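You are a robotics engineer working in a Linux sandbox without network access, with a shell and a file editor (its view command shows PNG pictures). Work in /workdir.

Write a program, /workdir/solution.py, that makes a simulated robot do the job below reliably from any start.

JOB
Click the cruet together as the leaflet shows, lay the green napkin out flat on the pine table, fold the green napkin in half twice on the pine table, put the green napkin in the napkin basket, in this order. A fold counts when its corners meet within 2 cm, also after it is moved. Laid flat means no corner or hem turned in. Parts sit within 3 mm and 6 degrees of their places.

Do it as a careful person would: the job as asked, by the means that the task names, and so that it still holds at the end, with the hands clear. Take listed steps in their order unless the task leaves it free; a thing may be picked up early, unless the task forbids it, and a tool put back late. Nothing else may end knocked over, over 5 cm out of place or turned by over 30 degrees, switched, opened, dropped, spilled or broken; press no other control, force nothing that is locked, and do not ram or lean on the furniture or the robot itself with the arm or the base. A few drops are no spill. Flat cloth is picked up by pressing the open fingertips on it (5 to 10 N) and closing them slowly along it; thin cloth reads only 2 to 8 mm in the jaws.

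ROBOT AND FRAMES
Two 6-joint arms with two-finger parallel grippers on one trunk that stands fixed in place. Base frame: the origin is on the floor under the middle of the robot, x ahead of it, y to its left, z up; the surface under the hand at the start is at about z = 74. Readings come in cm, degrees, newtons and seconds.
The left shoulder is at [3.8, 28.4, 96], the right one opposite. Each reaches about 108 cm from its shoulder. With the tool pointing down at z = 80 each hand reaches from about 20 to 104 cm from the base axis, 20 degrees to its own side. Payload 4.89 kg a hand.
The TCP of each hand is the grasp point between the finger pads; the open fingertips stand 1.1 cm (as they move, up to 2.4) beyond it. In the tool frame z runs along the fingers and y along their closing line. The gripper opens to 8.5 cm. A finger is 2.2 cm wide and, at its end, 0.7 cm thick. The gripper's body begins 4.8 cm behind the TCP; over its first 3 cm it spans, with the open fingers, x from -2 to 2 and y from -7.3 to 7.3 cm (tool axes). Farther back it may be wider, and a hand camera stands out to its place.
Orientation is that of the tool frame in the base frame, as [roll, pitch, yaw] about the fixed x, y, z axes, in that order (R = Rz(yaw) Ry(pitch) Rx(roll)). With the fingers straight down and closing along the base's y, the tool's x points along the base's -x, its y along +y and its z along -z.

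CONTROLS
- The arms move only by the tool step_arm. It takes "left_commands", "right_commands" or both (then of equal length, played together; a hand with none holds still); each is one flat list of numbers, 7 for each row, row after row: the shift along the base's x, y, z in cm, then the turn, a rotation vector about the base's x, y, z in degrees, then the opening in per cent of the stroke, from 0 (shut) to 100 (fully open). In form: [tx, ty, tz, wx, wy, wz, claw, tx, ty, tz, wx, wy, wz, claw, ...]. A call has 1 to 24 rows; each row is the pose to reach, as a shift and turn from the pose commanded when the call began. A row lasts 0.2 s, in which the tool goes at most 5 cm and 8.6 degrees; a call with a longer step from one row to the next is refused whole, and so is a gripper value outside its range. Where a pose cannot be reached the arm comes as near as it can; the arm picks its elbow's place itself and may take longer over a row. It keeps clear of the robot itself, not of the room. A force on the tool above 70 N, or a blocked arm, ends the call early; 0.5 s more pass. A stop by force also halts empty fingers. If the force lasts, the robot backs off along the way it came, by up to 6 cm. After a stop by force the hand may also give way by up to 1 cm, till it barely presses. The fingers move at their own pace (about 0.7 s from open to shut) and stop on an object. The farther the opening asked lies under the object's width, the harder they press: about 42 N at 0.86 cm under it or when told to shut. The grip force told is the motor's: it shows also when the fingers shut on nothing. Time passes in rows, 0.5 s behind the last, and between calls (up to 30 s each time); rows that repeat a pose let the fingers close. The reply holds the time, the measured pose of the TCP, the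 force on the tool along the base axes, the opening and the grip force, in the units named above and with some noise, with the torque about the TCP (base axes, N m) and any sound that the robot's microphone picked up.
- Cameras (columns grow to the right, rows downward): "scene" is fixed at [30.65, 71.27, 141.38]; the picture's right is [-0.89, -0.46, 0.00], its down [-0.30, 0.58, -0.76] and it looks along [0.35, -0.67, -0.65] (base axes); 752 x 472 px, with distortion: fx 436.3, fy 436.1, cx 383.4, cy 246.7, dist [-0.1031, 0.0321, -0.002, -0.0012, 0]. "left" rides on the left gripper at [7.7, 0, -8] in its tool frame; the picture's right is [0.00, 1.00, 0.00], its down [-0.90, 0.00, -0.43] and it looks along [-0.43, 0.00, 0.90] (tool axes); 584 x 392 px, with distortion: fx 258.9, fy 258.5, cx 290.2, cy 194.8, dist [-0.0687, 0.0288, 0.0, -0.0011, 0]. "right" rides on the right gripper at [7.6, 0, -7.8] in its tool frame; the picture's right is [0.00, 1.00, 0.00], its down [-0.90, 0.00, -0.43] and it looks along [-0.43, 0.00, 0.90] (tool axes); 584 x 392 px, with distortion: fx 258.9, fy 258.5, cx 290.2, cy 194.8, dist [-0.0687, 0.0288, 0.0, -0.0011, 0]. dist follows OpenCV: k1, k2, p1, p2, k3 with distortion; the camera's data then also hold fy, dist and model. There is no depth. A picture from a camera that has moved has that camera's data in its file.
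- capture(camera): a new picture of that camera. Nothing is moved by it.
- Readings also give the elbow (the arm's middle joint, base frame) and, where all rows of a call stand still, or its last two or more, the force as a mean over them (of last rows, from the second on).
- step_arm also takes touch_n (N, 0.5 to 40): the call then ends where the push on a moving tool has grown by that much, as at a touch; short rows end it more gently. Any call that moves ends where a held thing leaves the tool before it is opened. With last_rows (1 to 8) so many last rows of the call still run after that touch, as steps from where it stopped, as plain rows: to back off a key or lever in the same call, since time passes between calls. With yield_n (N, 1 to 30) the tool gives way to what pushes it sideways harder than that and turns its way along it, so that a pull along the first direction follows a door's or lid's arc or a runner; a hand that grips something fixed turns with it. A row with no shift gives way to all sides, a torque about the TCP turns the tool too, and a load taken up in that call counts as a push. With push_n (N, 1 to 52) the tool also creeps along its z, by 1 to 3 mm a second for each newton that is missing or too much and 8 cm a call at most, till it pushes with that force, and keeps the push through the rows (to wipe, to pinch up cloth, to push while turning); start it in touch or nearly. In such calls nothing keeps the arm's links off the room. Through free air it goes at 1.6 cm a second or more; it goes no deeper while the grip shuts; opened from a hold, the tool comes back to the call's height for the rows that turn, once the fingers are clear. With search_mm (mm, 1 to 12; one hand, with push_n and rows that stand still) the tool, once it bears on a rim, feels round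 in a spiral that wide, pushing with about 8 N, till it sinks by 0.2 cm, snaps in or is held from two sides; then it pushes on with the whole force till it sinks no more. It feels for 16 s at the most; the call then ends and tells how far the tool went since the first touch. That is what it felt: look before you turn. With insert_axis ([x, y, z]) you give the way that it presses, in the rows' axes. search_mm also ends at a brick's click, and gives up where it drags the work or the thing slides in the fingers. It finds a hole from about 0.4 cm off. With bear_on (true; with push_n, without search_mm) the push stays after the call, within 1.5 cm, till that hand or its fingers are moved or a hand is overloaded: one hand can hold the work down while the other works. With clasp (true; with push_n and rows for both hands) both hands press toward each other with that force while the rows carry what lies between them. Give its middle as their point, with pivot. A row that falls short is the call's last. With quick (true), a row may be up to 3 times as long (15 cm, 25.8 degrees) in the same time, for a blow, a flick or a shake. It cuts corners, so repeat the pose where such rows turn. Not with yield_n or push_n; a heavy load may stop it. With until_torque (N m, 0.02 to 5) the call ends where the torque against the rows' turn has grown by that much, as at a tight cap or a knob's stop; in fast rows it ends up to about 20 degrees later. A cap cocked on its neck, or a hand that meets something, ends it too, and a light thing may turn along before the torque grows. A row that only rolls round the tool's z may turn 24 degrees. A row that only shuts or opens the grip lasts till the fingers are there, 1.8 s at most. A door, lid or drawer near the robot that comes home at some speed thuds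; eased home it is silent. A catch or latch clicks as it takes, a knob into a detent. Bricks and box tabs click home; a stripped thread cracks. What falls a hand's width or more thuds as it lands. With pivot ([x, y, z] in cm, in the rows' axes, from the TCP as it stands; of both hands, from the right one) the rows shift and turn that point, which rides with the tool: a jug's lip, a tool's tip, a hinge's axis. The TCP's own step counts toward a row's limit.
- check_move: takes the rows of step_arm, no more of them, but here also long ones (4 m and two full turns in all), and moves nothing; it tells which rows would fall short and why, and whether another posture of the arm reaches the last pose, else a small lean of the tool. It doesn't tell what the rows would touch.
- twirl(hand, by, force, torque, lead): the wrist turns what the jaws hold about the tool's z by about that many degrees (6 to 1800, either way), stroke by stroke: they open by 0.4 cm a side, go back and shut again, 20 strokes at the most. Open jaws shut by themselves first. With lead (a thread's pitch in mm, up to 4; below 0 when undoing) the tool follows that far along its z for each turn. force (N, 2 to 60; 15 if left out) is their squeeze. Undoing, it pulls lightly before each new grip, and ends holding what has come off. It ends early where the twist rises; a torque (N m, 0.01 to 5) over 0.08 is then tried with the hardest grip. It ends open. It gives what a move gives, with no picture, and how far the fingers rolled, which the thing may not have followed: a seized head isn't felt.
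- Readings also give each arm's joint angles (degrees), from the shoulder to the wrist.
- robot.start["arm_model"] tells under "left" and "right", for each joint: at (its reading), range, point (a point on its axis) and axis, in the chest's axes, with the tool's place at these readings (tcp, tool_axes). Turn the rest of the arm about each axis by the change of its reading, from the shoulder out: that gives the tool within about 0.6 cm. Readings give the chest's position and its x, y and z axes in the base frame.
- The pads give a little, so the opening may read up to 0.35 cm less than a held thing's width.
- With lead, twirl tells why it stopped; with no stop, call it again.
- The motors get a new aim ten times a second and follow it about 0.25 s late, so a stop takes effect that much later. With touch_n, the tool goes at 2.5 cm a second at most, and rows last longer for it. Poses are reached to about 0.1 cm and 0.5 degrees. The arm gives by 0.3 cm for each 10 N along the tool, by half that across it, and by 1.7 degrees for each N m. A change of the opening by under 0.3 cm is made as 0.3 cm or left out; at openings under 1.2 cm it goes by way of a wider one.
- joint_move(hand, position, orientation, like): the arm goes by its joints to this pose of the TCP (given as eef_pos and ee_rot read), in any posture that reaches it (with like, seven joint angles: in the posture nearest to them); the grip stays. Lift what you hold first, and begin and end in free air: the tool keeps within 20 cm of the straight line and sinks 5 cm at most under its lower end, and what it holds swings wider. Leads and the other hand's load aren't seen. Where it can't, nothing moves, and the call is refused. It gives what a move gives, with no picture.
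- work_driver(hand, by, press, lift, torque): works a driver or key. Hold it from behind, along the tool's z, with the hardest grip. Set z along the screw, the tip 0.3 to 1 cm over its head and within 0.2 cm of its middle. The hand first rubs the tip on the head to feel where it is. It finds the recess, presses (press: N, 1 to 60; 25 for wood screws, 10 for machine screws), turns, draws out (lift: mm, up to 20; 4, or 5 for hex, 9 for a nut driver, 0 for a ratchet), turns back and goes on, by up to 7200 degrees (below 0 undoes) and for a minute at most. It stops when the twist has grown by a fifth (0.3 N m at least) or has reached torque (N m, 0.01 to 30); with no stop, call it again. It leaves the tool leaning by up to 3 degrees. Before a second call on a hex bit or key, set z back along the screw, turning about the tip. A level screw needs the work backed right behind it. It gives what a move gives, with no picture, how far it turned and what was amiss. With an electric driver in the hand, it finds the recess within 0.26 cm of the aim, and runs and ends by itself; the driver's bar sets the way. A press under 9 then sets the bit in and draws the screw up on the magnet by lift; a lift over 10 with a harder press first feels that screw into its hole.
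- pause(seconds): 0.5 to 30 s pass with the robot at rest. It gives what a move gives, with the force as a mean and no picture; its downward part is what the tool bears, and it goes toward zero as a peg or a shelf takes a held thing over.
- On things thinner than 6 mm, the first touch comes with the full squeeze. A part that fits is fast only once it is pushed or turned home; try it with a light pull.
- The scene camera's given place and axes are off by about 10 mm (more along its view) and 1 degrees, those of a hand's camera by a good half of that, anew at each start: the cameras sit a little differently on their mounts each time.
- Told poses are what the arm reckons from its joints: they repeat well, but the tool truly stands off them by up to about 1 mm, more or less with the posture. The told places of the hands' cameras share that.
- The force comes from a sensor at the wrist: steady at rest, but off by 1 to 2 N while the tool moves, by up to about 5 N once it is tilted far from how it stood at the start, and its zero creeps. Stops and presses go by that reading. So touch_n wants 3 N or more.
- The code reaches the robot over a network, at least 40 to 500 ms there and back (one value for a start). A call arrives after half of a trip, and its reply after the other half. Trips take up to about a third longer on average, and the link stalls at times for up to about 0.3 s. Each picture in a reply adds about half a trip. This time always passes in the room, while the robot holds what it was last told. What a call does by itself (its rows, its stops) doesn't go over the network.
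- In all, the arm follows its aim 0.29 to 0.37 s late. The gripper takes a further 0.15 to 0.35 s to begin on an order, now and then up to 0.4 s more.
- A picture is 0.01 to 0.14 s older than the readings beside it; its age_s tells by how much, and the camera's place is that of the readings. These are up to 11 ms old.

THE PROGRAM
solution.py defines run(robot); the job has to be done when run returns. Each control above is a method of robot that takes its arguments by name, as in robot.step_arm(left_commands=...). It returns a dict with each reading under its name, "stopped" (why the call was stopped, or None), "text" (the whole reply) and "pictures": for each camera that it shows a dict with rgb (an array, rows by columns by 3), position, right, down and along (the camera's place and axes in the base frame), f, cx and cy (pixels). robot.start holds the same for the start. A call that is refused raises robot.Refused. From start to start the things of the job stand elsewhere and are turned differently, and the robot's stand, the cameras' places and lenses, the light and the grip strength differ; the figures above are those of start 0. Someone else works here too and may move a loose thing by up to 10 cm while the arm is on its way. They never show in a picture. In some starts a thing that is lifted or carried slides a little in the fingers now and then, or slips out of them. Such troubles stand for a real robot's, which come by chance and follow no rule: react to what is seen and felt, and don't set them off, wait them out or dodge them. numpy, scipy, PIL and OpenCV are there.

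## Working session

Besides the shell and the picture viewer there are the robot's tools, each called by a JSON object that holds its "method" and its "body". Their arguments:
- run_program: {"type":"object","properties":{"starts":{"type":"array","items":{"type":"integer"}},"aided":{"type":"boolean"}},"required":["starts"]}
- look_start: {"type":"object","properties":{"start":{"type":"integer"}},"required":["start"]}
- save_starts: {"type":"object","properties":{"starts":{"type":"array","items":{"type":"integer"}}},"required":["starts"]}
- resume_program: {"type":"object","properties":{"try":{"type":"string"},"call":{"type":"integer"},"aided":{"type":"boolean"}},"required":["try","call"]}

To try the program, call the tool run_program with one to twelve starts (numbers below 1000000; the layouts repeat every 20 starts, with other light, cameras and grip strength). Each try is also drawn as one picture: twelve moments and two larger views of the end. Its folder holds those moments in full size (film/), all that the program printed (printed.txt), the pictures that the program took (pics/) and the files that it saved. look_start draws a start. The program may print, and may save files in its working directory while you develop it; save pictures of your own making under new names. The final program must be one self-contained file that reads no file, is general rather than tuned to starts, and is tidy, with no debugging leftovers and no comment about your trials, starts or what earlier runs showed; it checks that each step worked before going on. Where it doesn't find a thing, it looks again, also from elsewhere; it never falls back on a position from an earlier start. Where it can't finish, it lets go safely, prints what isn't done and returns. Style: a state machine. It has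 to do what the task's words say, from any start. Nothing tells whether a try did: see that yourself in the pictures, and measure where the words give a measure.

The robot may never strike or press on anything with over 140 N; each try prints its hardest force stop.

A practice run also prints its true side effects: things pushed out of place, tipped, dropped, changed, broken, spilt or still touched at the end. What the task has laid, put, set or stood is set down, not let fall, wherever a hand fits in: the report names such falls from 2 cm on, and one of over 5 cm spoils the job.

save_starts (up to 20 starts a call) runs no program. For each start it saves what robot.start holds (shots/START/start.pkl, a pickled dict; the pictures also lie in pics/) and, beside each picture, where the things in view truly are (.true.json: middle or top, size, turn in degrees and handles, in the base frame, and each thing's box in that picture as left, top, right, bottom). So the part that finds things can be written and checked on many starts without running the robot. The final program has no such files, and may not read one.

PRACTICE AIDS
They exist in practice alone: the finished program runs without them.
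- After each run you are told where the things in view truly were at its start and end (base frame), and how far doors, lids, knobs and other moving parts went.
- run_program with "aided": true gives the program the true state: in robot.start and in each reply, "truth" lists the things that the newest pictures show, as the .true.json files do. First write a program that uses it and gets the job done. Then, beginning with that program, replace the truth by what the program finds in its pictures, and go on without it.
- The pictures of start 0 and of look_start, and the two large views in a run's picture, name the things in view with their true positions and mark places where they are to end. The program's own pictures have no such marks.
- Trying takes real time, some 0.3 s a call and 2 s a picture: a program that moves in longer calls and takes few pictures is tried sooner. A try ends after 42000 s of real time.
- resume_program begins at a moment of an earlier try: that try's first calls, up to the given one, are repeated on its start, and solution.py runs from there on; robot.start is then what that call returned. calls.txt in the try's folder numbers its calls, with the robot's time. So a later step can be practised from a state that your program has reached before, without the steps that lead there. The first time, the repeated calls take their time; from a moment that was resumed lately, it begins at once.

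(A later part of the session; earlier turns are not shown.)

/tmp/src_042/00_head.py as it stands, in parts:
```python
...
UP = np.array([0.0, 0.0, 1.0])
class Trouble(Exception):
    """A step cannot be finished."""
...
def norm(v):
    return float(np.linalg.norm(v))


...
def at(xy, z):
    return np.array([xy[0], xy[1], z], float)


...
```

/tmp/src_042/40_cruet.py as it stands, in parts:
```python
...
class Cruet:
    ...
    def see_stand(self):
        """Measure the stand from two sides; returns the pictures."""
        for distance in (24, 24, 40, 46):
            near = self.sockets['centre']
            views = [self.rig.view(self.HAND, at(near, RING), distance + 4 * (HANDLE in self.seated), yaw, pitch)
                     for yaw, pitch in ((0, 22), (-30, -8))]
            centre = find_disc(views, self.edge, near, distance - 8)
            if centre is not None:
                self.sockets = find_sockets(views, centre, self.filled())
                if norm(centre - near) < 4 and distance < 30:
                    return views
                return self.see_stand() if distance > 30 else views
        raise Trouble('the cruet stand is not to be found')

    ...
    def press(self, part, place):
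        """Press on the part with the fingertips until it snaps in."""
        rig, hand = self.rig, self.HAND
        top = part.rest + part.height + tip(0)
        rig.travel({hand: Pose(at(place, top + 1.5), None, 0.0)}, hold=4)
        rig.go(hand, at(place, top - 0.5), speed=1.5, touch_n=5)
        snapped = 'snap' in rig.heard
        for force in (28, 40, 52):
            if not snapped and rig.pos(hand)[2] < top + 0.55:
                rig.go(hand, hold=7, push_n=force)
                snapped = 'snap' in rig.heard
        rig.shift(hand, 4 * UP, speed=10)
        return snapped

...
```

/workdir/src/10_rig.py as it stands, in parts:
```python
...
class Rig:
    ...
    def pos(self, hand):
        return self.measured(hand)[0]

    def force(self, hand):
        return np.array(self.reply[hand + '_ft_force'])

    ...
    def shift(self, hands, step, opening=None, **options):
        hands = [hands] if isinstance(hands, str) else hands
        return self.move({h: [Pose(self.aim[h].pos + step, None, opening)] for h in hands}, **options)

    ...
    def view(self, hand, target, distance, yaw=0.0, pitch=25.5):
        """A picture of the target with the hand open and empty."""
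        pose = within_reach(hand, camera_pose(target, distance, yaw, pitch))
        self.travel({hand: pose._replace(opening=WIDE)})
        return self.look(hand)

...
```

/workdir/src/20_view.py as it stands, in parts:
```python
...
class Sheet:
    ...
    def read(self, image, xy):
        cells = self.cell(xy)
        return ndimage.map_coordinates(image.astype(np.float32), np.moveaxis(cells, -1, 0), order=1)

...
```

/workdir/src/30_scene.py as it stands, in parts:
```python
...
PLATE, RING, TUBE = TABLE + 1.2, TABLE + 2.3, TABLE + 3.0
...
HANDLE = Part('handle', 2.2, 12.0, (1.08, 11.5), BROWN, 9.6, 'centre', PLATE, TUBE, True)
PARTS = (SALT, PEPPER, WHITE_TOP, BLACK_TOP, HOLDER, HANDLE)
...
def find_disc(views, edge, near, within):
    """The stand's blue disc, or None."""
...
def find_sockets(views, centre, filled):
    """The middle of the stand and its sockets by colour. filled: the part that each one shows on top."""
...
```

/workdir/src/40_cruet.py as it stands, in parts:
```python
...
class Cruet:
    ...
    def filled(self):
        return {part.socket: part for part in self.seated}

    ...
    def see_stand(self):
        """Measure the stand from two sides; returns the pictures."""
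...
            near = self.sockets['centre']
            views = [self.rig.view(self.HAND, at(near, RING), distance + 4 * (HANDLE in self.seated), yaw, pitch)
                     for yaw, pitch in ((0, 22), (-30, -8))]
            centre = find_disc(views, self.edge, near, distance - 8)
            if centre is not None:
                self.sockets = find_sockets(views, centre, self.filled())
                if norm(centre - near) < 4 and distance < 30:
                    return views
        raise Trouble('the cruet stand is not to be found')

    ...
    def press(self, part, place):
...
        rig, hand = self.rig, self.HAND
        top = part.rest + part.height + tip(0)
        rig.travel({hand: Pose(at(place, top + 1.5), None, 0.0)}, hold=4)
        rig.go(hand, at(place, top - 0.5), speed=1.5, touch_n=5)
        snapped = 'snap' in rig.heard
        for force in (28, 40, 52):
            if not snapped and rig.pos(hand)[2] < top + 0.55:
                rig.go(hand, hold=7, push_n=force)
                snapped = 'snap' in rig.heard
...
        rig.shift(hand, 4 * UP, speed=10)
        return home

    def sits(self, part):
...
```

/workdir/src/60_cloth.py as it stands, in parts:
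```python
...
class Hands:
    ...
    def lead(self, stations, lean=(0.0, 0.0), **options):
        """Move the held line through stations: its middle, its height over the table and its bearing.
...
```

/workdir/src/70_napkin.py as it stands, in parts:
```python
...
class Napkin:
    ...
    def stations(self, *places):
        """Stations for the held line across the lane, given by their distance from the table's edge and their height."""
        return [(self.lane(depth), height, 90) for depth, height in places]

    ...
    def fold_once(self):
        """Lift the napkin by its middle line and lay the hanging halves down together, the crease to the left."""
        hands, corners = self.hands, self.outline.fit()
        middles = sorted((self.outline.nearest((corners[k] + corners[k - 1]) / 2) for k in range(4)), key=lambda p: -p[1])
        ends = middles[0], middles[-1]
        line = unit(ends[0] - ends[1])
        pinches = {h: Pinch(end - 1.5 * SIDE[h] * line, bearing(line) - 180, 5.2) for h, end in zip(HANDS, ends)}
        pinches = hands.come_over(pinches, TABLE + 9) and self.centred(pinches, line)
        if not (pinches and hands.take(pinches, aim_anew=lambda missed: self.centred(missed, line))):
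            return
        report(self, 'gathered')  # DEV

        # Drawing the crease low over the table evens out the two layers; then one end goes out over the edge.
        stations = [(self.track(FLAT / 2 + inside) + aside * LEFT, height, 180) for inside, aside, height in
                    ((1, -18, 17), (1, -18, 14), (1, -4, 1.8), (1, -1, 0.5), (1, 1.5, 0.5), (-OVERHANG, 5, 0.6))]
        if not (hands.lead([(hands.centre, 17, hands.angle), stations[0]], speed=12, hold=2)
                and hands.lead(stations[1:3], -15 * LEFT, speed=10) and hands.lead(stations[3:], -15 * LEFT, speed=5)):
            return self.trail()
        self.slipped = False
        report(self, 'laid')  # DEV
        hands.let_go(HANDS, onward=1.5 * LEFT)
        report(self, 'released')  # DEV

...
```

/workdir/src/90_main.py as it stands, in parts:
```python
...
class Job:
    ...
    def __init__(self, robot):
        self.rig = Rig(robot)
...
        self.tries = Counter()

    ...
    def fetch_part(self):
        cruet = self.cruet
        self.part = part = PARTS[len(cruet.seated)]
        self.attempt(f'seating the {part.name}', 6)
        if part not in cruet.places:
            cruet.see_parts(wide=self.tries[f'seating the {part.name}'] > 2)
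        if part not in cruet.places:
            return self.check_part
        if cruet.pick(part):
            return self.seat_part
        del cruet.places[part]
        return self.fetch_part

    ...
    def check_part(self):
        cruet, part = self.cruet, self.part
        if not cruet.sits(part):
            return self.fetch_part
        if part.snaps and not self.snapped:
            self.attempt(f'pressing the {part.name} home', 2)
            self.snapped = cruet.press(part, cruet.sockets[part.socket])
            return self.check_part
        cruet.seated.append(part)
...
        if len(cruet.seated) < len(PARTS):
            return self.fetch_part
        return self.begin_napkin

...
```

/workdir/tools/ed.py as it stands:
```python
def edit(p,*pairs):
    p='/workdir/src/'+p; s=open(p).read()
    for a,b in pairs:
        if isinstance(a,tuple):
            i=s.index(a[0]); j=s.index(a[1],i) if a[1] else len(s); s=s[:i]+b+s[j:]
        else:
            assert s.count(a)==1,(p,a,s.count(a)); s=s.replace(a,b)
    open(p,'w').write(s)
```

```bash
cd /workdir && python3 - <<'E'
exec(open('tools/ed.py').read())
edit('90_main.py',
("        self.part, self.snapped = PARTS[len(cruet.seated)], False\n        part = self.part\n","        self.part = part = PARTS[len(cruet.seated)]\n"),
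("        self.done, self.handlings = 0, 0\n","        self.done, self.handlings, self.snapped = 0, 0, False\n"),
("        cruet.seated.append(part)\n","        cruet.seated.append(part)\n        self.snapped = False\n"))
edit('40_cruet.py',
('"""Press on the part with the fingertips until it snaps in."""','"""Press on the part with the fingertips. Returns whether it snapped in or is down as far as it goes."""'),
("        rig.shift(hand, 4 * UP, speed=10)\n        return snapped\n","        home = snapped or (rig.force(hand)[2] > 45 and abs(rig.pos(hand)[2] - top) < 0.4)\n        rig.shift(hand, 4 * UP, speed=10)\n        return home\n"),
(("        for distance in (24, 24, 40, 46):","        raise Trouble('the cruet stand"),'''        for distance in (24, 24, 40, 24, 46, 24):
            near = self.sockets['centre']
            views = [self.rig.view(self.HAND, at(near, RING), distance + 4 * (HANDLE in self.seated), yaw, pitch)
                     for yaw, pitch in ((0, 22), (-30, -8))]
            centre = find_disc(views, self.edge, near, distance - 8)
            if centre is not None:
                self.sockets = find_sockets(views, centre, self.filled())
                if norm(centre - near) < 4 and distance < 30:
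                    return views
'''))
edit('70_napkin.py',
("        if not (hands.lead([(hands.centre, 17, hands.angle), stations[0]], speed=12, hold=2)","        if not (hands.lead([(hands.centre, 17, hands.angle), stations[0]], speed=12, hold=2)"))
E
cat tools/mock.py | head -50; grep -h -A3 -B3 'push_n' runs/042_start6[07]/log.txt | grep -E 'g0\.[0-9] push_n' | grep ' r ' | grep -v ' l ' | cut -c1-150 | head
```

```text
exec(open('/workdir/tools/tv.py').read())
import copy
os.makedirs('/tmp/m',exist_ok=True); os.chdir('/tmp/m')
class Mock:
    Refused=ValueError
    def __init__(s):
        s.start=pickle.load(open('/workdir/shots/0/start.pkl','rb')); s.o={k:v for k,v in s.start.items()}; s._n=0; s.o['stopped']=None; s.o['text']=''; s.worst={}; s.lose=None
    def step_arm(s,**k):
        s._n+=1; s.o=dict(s.o); T=0
        for h in HANDS:
            if h+'_commands' in k:
                R=np.array(k[h+'_commands']).reshape(-1,7); assert len(R)<=24; T=len(R)*.2+.7
                assert np.linalg.norm(np.diff(np.vstack([np.zeros(3),R[:,:3]]),axis=0),axis=1).max()<=5
                p0=np.array(s.o[h+'_eef_pos']); r0=Rotation.from_euler('xyz',s.o[h+'_ee_rot'],degrees=True)
                for row in R:
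                    p=p0+row[:3]; r=Rotation.from_rotvec(row[3:6],degrees=True)*r0; m=reach_margin(h,p,r.as_matrix())
                    if m<.3: s.worst[s._n,h]=(round(m,1),p.round(0).tolist())
                s.o[h+'_eef_pos']=p.round(2).tolist(); s.o[h+'_ee_rot']=r.as_euler('xyz',degrees=True).tolist()
                s.o[h+'_gripper_width']=max(round(row[6]*.085,2),.3); s.o[h+'_grasp_force']=30 if row[6]<1 else 0
                if s.lose==h and p[2]>100 and row[6]<1: s.o[h+'_gripper_width']=0; s.lose=None
        s.o['time']=round(s.o['time']+T,1); return s.o
    def capture(s,camera): s._n+=1; return s.start
    def pause(s,seconds): return s.o
def shape(c,l,w,a=0):
    O=Outline.__new__(Outline); O.sheet=Sheet(c,30,.125); d=O.sheet.xy-c; O.mask=(abs(d@heading(a))<l/2)&(abs(d@heading(a+90))<w/2); O.area=l*w; O._trace(O.mask*np.exp(4j*np.radians(a))); return O
def moved(O,d):
    O=copy.deepcopy(O); O.points=O.points+d; O.sheet.xy=O.sheet.xy+d; O.sheet.corner=O.sheet.corner+d; return O
if __name__=='__main__':
  C=[c for c in allcases() if c['open']<.9 and c['tag'][-1] in 't0'][::2]; OS=[(Outline(vs(c),c['o']+[19,0]),c['o']) for c in C]
  for edge,by in ((51.5,17.5),(31.5,22.5),(46.5,32),(51.5,32),(36.5,16.3),(31.5,36)):
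    m=Mock(); LOG=open('log.txt','w'); r=Rig(m); o=np.array([edge,by-32]); N=Napkin(r,edge,BASKET._replace(centre=o+[15,32],yaw=2),TRAY._replace(centre=o+[16,-35],yaw=7)); none=0
    def up(): r.travel({h:within_reach(h,camera_pose(at(N.lane(23)+[0,12*SIDE[h]],74),42,0,10))._replace(opening=WIDE) for h in HANDS})
    for k,(O,o0) in enumerate(OS):
        up(); N.outline=moved(O,o-o0); p=N.hem_grips(); m.lose={3:'left',4:'right'}.get(k)
        if p: N.lay_out(p)
        else: none+=1; N.shake_out()
    t=m.o['time']; up(); N.outline=shape(N.lane(21),29.3,29.3,4); assert N.outline.flaws()==[]; N.smooth([0,1,2,3]); up(); N.fold_once(); up(); N.outline=shape(N.lane(19),14.5,29.3,3); N.fold_again(); up()
    N.outline=shape(N.lane(18)+[0,5],14.5,14.5,3); N.stow(); up(); N.outline=shape(N.basket.centre,14.5,14.5,3); N.shake_out(); up(); r.park(*HANDS)
    print(edge,by,m._n,'t/lay',round(t/len(OS)),'rest',round(m.o['time']-t),'none',none,m.worst); LOG.flush(); os.system("grep -E -B1 'CLOSE|Error|fell' log.txt | cut -c1-170 | head -8; grep -c TRAIL log.txt")
#238 t=424.8 r [55.7, -3.83, 76.39] F[0.5, -1.1, 0.9] w5.69 g0.1 push_n  
```

```bash
cd /workdir && ls && wc -l src/*.py && cat tools/build.py && cat src/00_head.py src/10_rig.py
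```

```text
pics
runs
shots
solution.py
src
start0
tools
v
    59 src/00_head.py
   245 src/10_rig.py
   155 src/20_view.py
   206 src/30_scene.py
   232 src/40_cruet.py
   178 src/50_cloth_vision.py
   229 src/60_cloth.py
   325 src/70_napkin.py
   223 src/90_main.py
   121 src/dev_base.py
    35 src/x0.py
    28 src/x1.py
    79 src/x10.py
   113 src/x11.py
    15 src/x12.py
    27 src/x13.py
    26 src/x14.py
    16 src/x15.py
     5 src/x16.py
    58 src/x17.py
    12 src/x18.py
    14 src/x19.py
    33 src/x2.py
    21 src/x20.py
    21 src/x21.py
    21 src/x22.py
    19 src/x23.py
    23 src/x24.py
     5 src/x25.py
     5 src/x26.py
    14 src/x27.py
     6 src/x28.py
    29 src/x29.py
    60 src/x3.py
     5 src/x30.py
    23 src/x4.py
    25 src/x5.py
    25 src/x6.py
    59 src/x7.py
    20 src/x8.py
    44 src/x9.py
    25 src/xb.py
    13 src/xl.py
    18 src/xr.py
    51 src/xs.py
     1 src/xv.py
  2967 total
import sys,glob,re
# build.py [final | experiment files...]
mods=sorted(glob.glob('/workdir/src/[0-9][0-9]_*.py'))
s=''.join(open(m).read() for m in mods)
if sys.argv[1:]==['final']:
    s=''.join(l for l in s.splitlines(True) if not l.rstrip().endswith('# DEV'))
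    s=re.sub(r'\n{4,}','\n\n\n',s); s=re.sub(r'\n\n\n(    def |TABLE)',r'\n\n\1',s).rstrip()+'\n'
else:
    for x in sys.argv[1:]: s+='\n'+open('/workdir/src/'+x+'.py').read()
open('/workdir/solution.py','w').write(s)
compile(s,'solution.py','exec'); print(len(s.splitlines()),'lines')
"""Click the cruet together, lay the napkin flat, fold it twice and put it in the basket.

Lengths are in cm, angles in degrees and forces in N, all in the robot's base frame.
"""
from collections import Counter, namedtuple
from itertools import combinations, permutations, product

import cv2
import numpy as np
from scipy import ndimage
from scipy.optimize import least_squares
from scipy.spatial import cKDTree
from scipy.spatial.transform import Rotation

LOG = open('log.txt', 'w')  # DEV
def log(*a): print(*[np.round(x, 2).tolist() if isinstance(x, (np.ndarray, float)) else x for x in a], file=LOG, flush=True)  # DEV
TRUTH = {}  # DEV

TABLE = 74.0
HANDS = ('left', 'right')
SIDE = {'left': 1, 'right': -1}
WIDE = 8.5
UP = np.array([0.0, 0.0, 1.0])


class Trouble(Exception):
    """A step cannot be finished."""


def unit(v):
    v = np.asarray(v, float)
    return v / max(np.linalg.norm(v), 1e-9)


def norm(v):
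    return float(np.linalg.norm(v))


def heading(degrees):
    return np.array([np.cos(np.radians(degrees)), np.sin(np.radians(degrees))])


def bearing(v):
    return float(np.degrees(np.arctan2(v[1], v[0])))


def across(v):
    """The plane vector v, turned a quarter to the left."""
    return np.array([-v[1], v[0]])


def at(xy, z):
    return np.array([xy[0], xy[1], z], float)


def wrap(degrees, period=360):
    return (degrees + period / 2) % period - period / 2


# ---------------------------------------------------------------- arms

Pose = namedtuple('Pose', 'pos rot opening', defaults=(None, None, None))


def down(yaw=0.0, pitch=0.0, lean=(0.0, 0.0)):
    """Fingers down. At yaw 0 they close along y with the camera toward the robot. A positive
    pitch swings them toward the camera's side; lean swings them toward the base's x and y."""
    turn = Rotation.from_rotvec([lean[1], -lean[0], 0], degrees=True)
    return (turn * Rotation.from_euler('yz', [pitch, yaw], degrees=True)).as_matrix() @ np.diag([-1.0, 1, -1])


def yaw_of(rot):
    return wrap(bearing(rot[:2, 1]) - 90)


def yaw_closing(direction, near=0.0):
    """The yaw nearest to `near` at which the fingers close along the direction."""
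    return near + wrap(bearing(direction) - 90 - near, 180)


def tip(opening):
    """How far the fingertips stand beyond the TCP; they swing on an arc as they close."""
    return float(np.sqrt(5.715 ** 2 - (opening / 2 - 0.6) ** 2) - 3.3)


def reach_margin(hand, pos, rot):
    """How much the arm has to spare before it is stretched out."""
    wrist = pos - 24.2 * rot[:, 2] - [6.0, 42.0 * SIDE[hand], 96.0]
    radial = np.sqrt(max(wrist[0] ** 2 + wrist[1] ** 2 - 12.7 ** 2, 1.0))
    outward = heading(bearing(wrist) + SIDE[hand] * np.degrees(np.arctan2(12.7, radial)))
    link = unit([-rot[2, 2], rot[:2, 2] @ outward])
    return 81.6 - norm(np.array([radial, wrist[2]]) - 10.0 * link)


def within_reach(hand, pose):
    """The pose, drawn toward the shoulder as far as the arm needs."""
    pos = np.array(pose.pos, float)
    while reach_margin(hand, pos, pose.rot) < 1.5:
        pos += unit([6.0, 42.0 * SIDE[hand], 96.0] - pos) * [1, 1, 0]
    return pose._replace(pos=pos)


def clearance(pos, yaw, opening, posts):
    """The least gap between a hand that points down and upright posts, given as (place, radius, top)."""
    half = opening / 2
    blocks = ((-1.1, 1.1, half + 0.8, -tip(opening)), (-1.4, 1.4, half + 2.2, 0.3),
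              (-2.0, 2.0, max(half + 3.2, 6.3), 3.8), (-4.5, 4.5, 4.5, 6.5), (2.0, 10.5, 3.5, 5.0))
    if not posts:
        return np.inf
    places, radius, top = (np.array(column, float) for column in zip(*posts))
    x, y = ((places - pos[:2]) @ down(yaw)[:2, :2]).T
    return min(np.maximum(np.hypot(np.clip(x, back, front) - x, np.maximum(np.abs(y) - side, 0)) - radius,
                          pos[2] + low - top).min() for back, front, side, low in blocks)


def hand_gap(left, right):
    """The least gap between the two hands at these poses; each hand is taken as a cluster of balls."""
    clusters = []
    for pos, rot, opening in (left, right):
        half = opening / 2
        jaw = np.array([(0, half + 0.4, 1.0, 1.2), (0, half + 1.2, -1.5, 1.5),
                        (0, max(4.4, half + 1.2), -4.5, 2.0), (0, max(4.4, half + 1.2), -7.5, 2.0)])
        body = [(0, 0, -9, 4.2), (0, 0, -14, 4.4), (0, 0, -19, 4.5), (0, 0, -24, 5.5), (8.3, 0, -9.3, 2.8), (5, 0, -11, 2)]
        balls = np.vstack([jaw, jaw * [1, -1, 1, 1], body])
        clusters.append((pos + balls[:, :3] @ rot.T, balls[:, 3]))
    (a, radii_a), (b, radii_b) = clusters
    return float((np.linalg.norm(a[:, None] - b, axis=-1) - radii_a[:, None] - radii_b).min())


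class Rig:
    """Both arms, moved along absolute poses."""

    ROW = 0.2
    TRAVEL = TABLE + 18
    GIVE = 0.02

    def __init__(self, robot):
        self.robot = robot
        self.reply = robot.start
        if 'left_eef_pos' not in self.reply: self.reply = robot.pause(seconds=0.5)  # DEV
        self.aim = {h: Pose(*self.measured(h), 0.0 if self.grip(h) > 5 else self.width(h)) for h in HANDS}
        self.unsure = set()
        self.heard = ''
        self.mount = {h: np.zeros(6) for h in HANDS}
        self.wood = {h: np.zeros(3) for h in HANDS}
        self.note(robot.start)  # DEV

    def note(self, o):  # DEV
        t = o.get('truth') or []  # DEV
        TRUTH.update({x['name']: x for x in (t['things'] if isinstance(t, dict) else t)})  # DEV

    def measured(self, hand):
        rot = Rotation.from_euler('xyz', self.reply[hand + '_ee_rot'], degrees=True).as_matrix()
        return np.array(self.reply[hand + '_eef_pos']), rot

    def pos(self, hand):
        return self.measured(hand)[0]

    def force(self, hand):
        return np.array(self.reply[hand + '_ft_force'])

    def width(self, hand):
        return self.reply[hand + '_gripper_width']

    def grip(self, hand):
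        return self.reply[hand + '_grasp_force']

    def move(self, paths, speed=20.0, hold=0, jaw_speed=None, **options):
        """Lead the hands together through their lists of poses; a field left out stays as it is.
        Returns None, or why the move ended early."""
        rows = self._rows(paths, speed, jaw_speed)
        rows = rows or [{h: self.aim[h] for h in paths}]
        rows += [rows[-1]] * hold
        self.heard = ''
        gaps = [hand_gap(*(row.get(h, self.aim[h]) for h in HANDS)) for row in [self.aim] + rows]
        if min(gaps) < min(0, gaps[0] - 0.1):
            log('TOO CLOSE', min(gaps), [p.pos for p in rows[-1].values()])  # DEV
            return 'the hands would meet'
        for first in range(0, len(rows), 24):
            reason = self._play(rows[first:first + 24], options)
            if reason:
                return reason
        return None

    def go(self, hand, pos=None, rot=None, opening=None, **options):
        return self.move({hand: [Pose(pos, rot, opening)]}, **options)

    def shift(self, hands, step, opening=None, **options):
        hands = [hands] if isinstance(hands, str) else hands
        return self.move({h: [Pose(self.aim[h].pos + step, None, opening)] for h in hands}, **options)

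    def go_exactly(self, hand, pos, rot=None, opening=None, speed=15.0):
        """Move through free air and take out what error is left."""
        reason = self.go(hand, pos, rot, opening, speed=speed, hold=2)
        if not reason and norm(self.pos(hand) - pos) > 0.025:
            self.aim[hand] = self.aim[hand]._replace(pos=self.pos(hand))
            reason = self.go(hand, pos, hold=1)
        return reason

    def travel(self, goals, above=TRAVEL, **options):
        """Bring hands to their poses by way of a safe height, turning the wrist through its middle."""
        paths = {}
        for hand, goal in goals.items():
            now = self.aim[hand]
            rot = now.rot if goal.rot is None else goal.rot
            far = norm((goal.pos - now.pos)[:2]) > 2 or Rotation.from_matrix(rot @ now.rot.T).magnitude() > 0.1
            first, last = (at(pos, max(pos[2], above * far)) for pos in (now.pos, goal.pos))
            half = Rotation.from_matrix([now.rot, rot]).mean().as_matrix()
            if abs(yaw_of(rot) - yaw_of(now.rot)) > 150:
                half = down((yaw_of(rot) + yaw_of(now.rot)) / 2)
            way = Pose(first, now.rot), Pose((first + last) / 2, half, goal.opening), Pose(last, rot)
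            paths[hand] = [within_reach(hand, pose) if far else pose for pose in way] + [Pose(goal.pos)]
        return self.move(paths, speed=24.0, **{'hold': 1, **options})

    def park(self, *hands):
        goals = {h: Pose(np.array([48.0, 52.0 * SIDE[h], 106.0]), down(), WIDE) for h in hands}
        goals = {h: goal for h, goal in goals.items() if norm(goal.pos - self.aim[h].pos) > 1}
        if goals:
            self.travel(goals, hold=0)

    def arms_clash(self, *stages):
        """Whether an arm would meet the other one or the trunk on its way through these poses."""
        text = self.robot.check_move(**self._commands(stages))['text']
        log('CHECK', text[:200])  # DEV
        return 'would meet' in text

    def separate(self):
        for hand in HANDS:
            self.shift(hand, np.array([0.0, 10 * SIDE[hand], 3]))

    def set_down(self):
        """Lower whatever a hand still holds until it rests on something, and let go of it."""
        for hand in HANDS:
            if self.grip(hand) > 3.5 and self.width(hand) > 0.05:
                self.go(hand, at(self.aim[hand].pos, TABLE + 3), touch_n=5)
                self.go(hand, opening=min(self.width(hand) + 1.5, WIDE), hold=2)
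                self.shift(hand, 12 * UP, speed=10)

    def view(self, hand, target, distance, yaw=0.0, pitch=25.5):
        """A picture of the target with the hand open and empty."""
        pose = within_reach(hand, camera_pose(target, distance, yaw, pitch))
        self.travel({hand: pose._replace(opening=WIDE)})
        return self.look(hand)

    def look(self, camera):
        reply = self.robot.capture(camera=camera)
        self.note(reply)  # DEV
        log('   pic', self.robot._n, camera)  # DEV
        return View(reply['pictures'][camera], self.mount[camera], self.wood[camera], self.width(camera),
                    holding=self.grip(camera) > 3)

    def _rows(self, paths, speed, jaw_speed):
        rows, last = [], {h: self.aim[h] for h in paths}
        for poses in zip(*paths.values()):
            goal = {h: Pose(*(old if new is None else new for old, new in zip(last[h], pose)))
                    for h, pose in zip(paths, poses)}
            step = {h: np.asarray(goal[h].pos, float) - last[h].pos for h in paths}
            turn = {h: Rotation.from_matrix(goal[h].rot @ last[h].rot.T).as_rotvec(degrees=True) for h in paths}
            jaws = {h: goal[h].opening - last[h].opening for h in paths}
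            count = max(max(norm(step[h]) / (speed * self.ROW), norm(turn[h]) / 8.0,
                            abs(jaws[h]) / (jaw_speed * self.ROW) if jaw_speed else 0.0) for h in paths)
            count = int(np.ceil(max(count, max(abs(change) for change in jaws.values()) > 0) - 1e-6))
            for share in np.arange(1, count + 1) / count:
                rows.append({h: Pose(last[h].pos + share * step[h],
                                     Rotation.from_rotvec(share * turn[h], degrees=True).as_matrix() @ last[h].rot,
                                     last[h].opening + jaws[h] * (share if jaw_speed else 1.0)) for h in paths})
            last = goal
        return rows

    def _commands(self, rows):
        commands = {}
        for hand in rows[0]:
            flat, base = [], self.aim[hand]
            for pos, rot, opening in (row[hand] for row in rows):
                turn = Rotation.from_matrix(rot @ base.rot.T).as_rotvec(degrees=True)
                flat += [*(pos - base.pos), *turn, np.clip(100 * opening / WIDE, 0, 100)]
            commands[hand + '_commands'] = [float(x) for x in flat]
        return commands

    def _play(self, rows, options):
        self.reply = self.robot.step_arm(**self._commands(rows), **options)
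        reason = self.reply['stopped']
        self.heard += ' '.join(line for line in self.reply['text'].split('\n') if line.startswith('heard'))
        for hand, goal in rows[-1].items():
            pos, rot = self.measured(hand)
            force = self.force(hand)
            loaded = norm(force) > 3
            yielded = pos - self.GIVE * force * loaded
            turned = np.degrees(Rotation.from_matrix(rot @ goal.rot.T).magnitude()) > 3
            short = norm(yielded - goal.pos) > 1.2 or turned
            if self.reply['stopped'] or short or 'push_n' in options:
                goal = Pose(yielded, rot if turned else goal.rot, goal.opening)
                self.unsure.add(hand)
                if short and not reason and 'push_n' not in options:
                    reason = 'fell short'
            elif hand in self.unsure and not loaded:
                goal = goal._replace(pos=pos)
                self.unsure.discard(hand)
            self.aim[hand] = goal
        o = self.reply; extra = [l[:160] for l in o['text'].split('\n') if not l.startswith(('left', 'right', 'chest', 'time', 'stopped', 'stops so'))]  # DEV
        log(f"#{self.robot._n} t={o['time']}", *[f"{h[0]} {o[h+'_eef_pos']} F{o[h+'_ft_force']} w{o[h+'_gripper_width']} g{o[h+'_grasp_force']}" for h in rows[0]], ' '.join(options), (reason or '')[:75], extra or '')  # DEV
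        return reason
```

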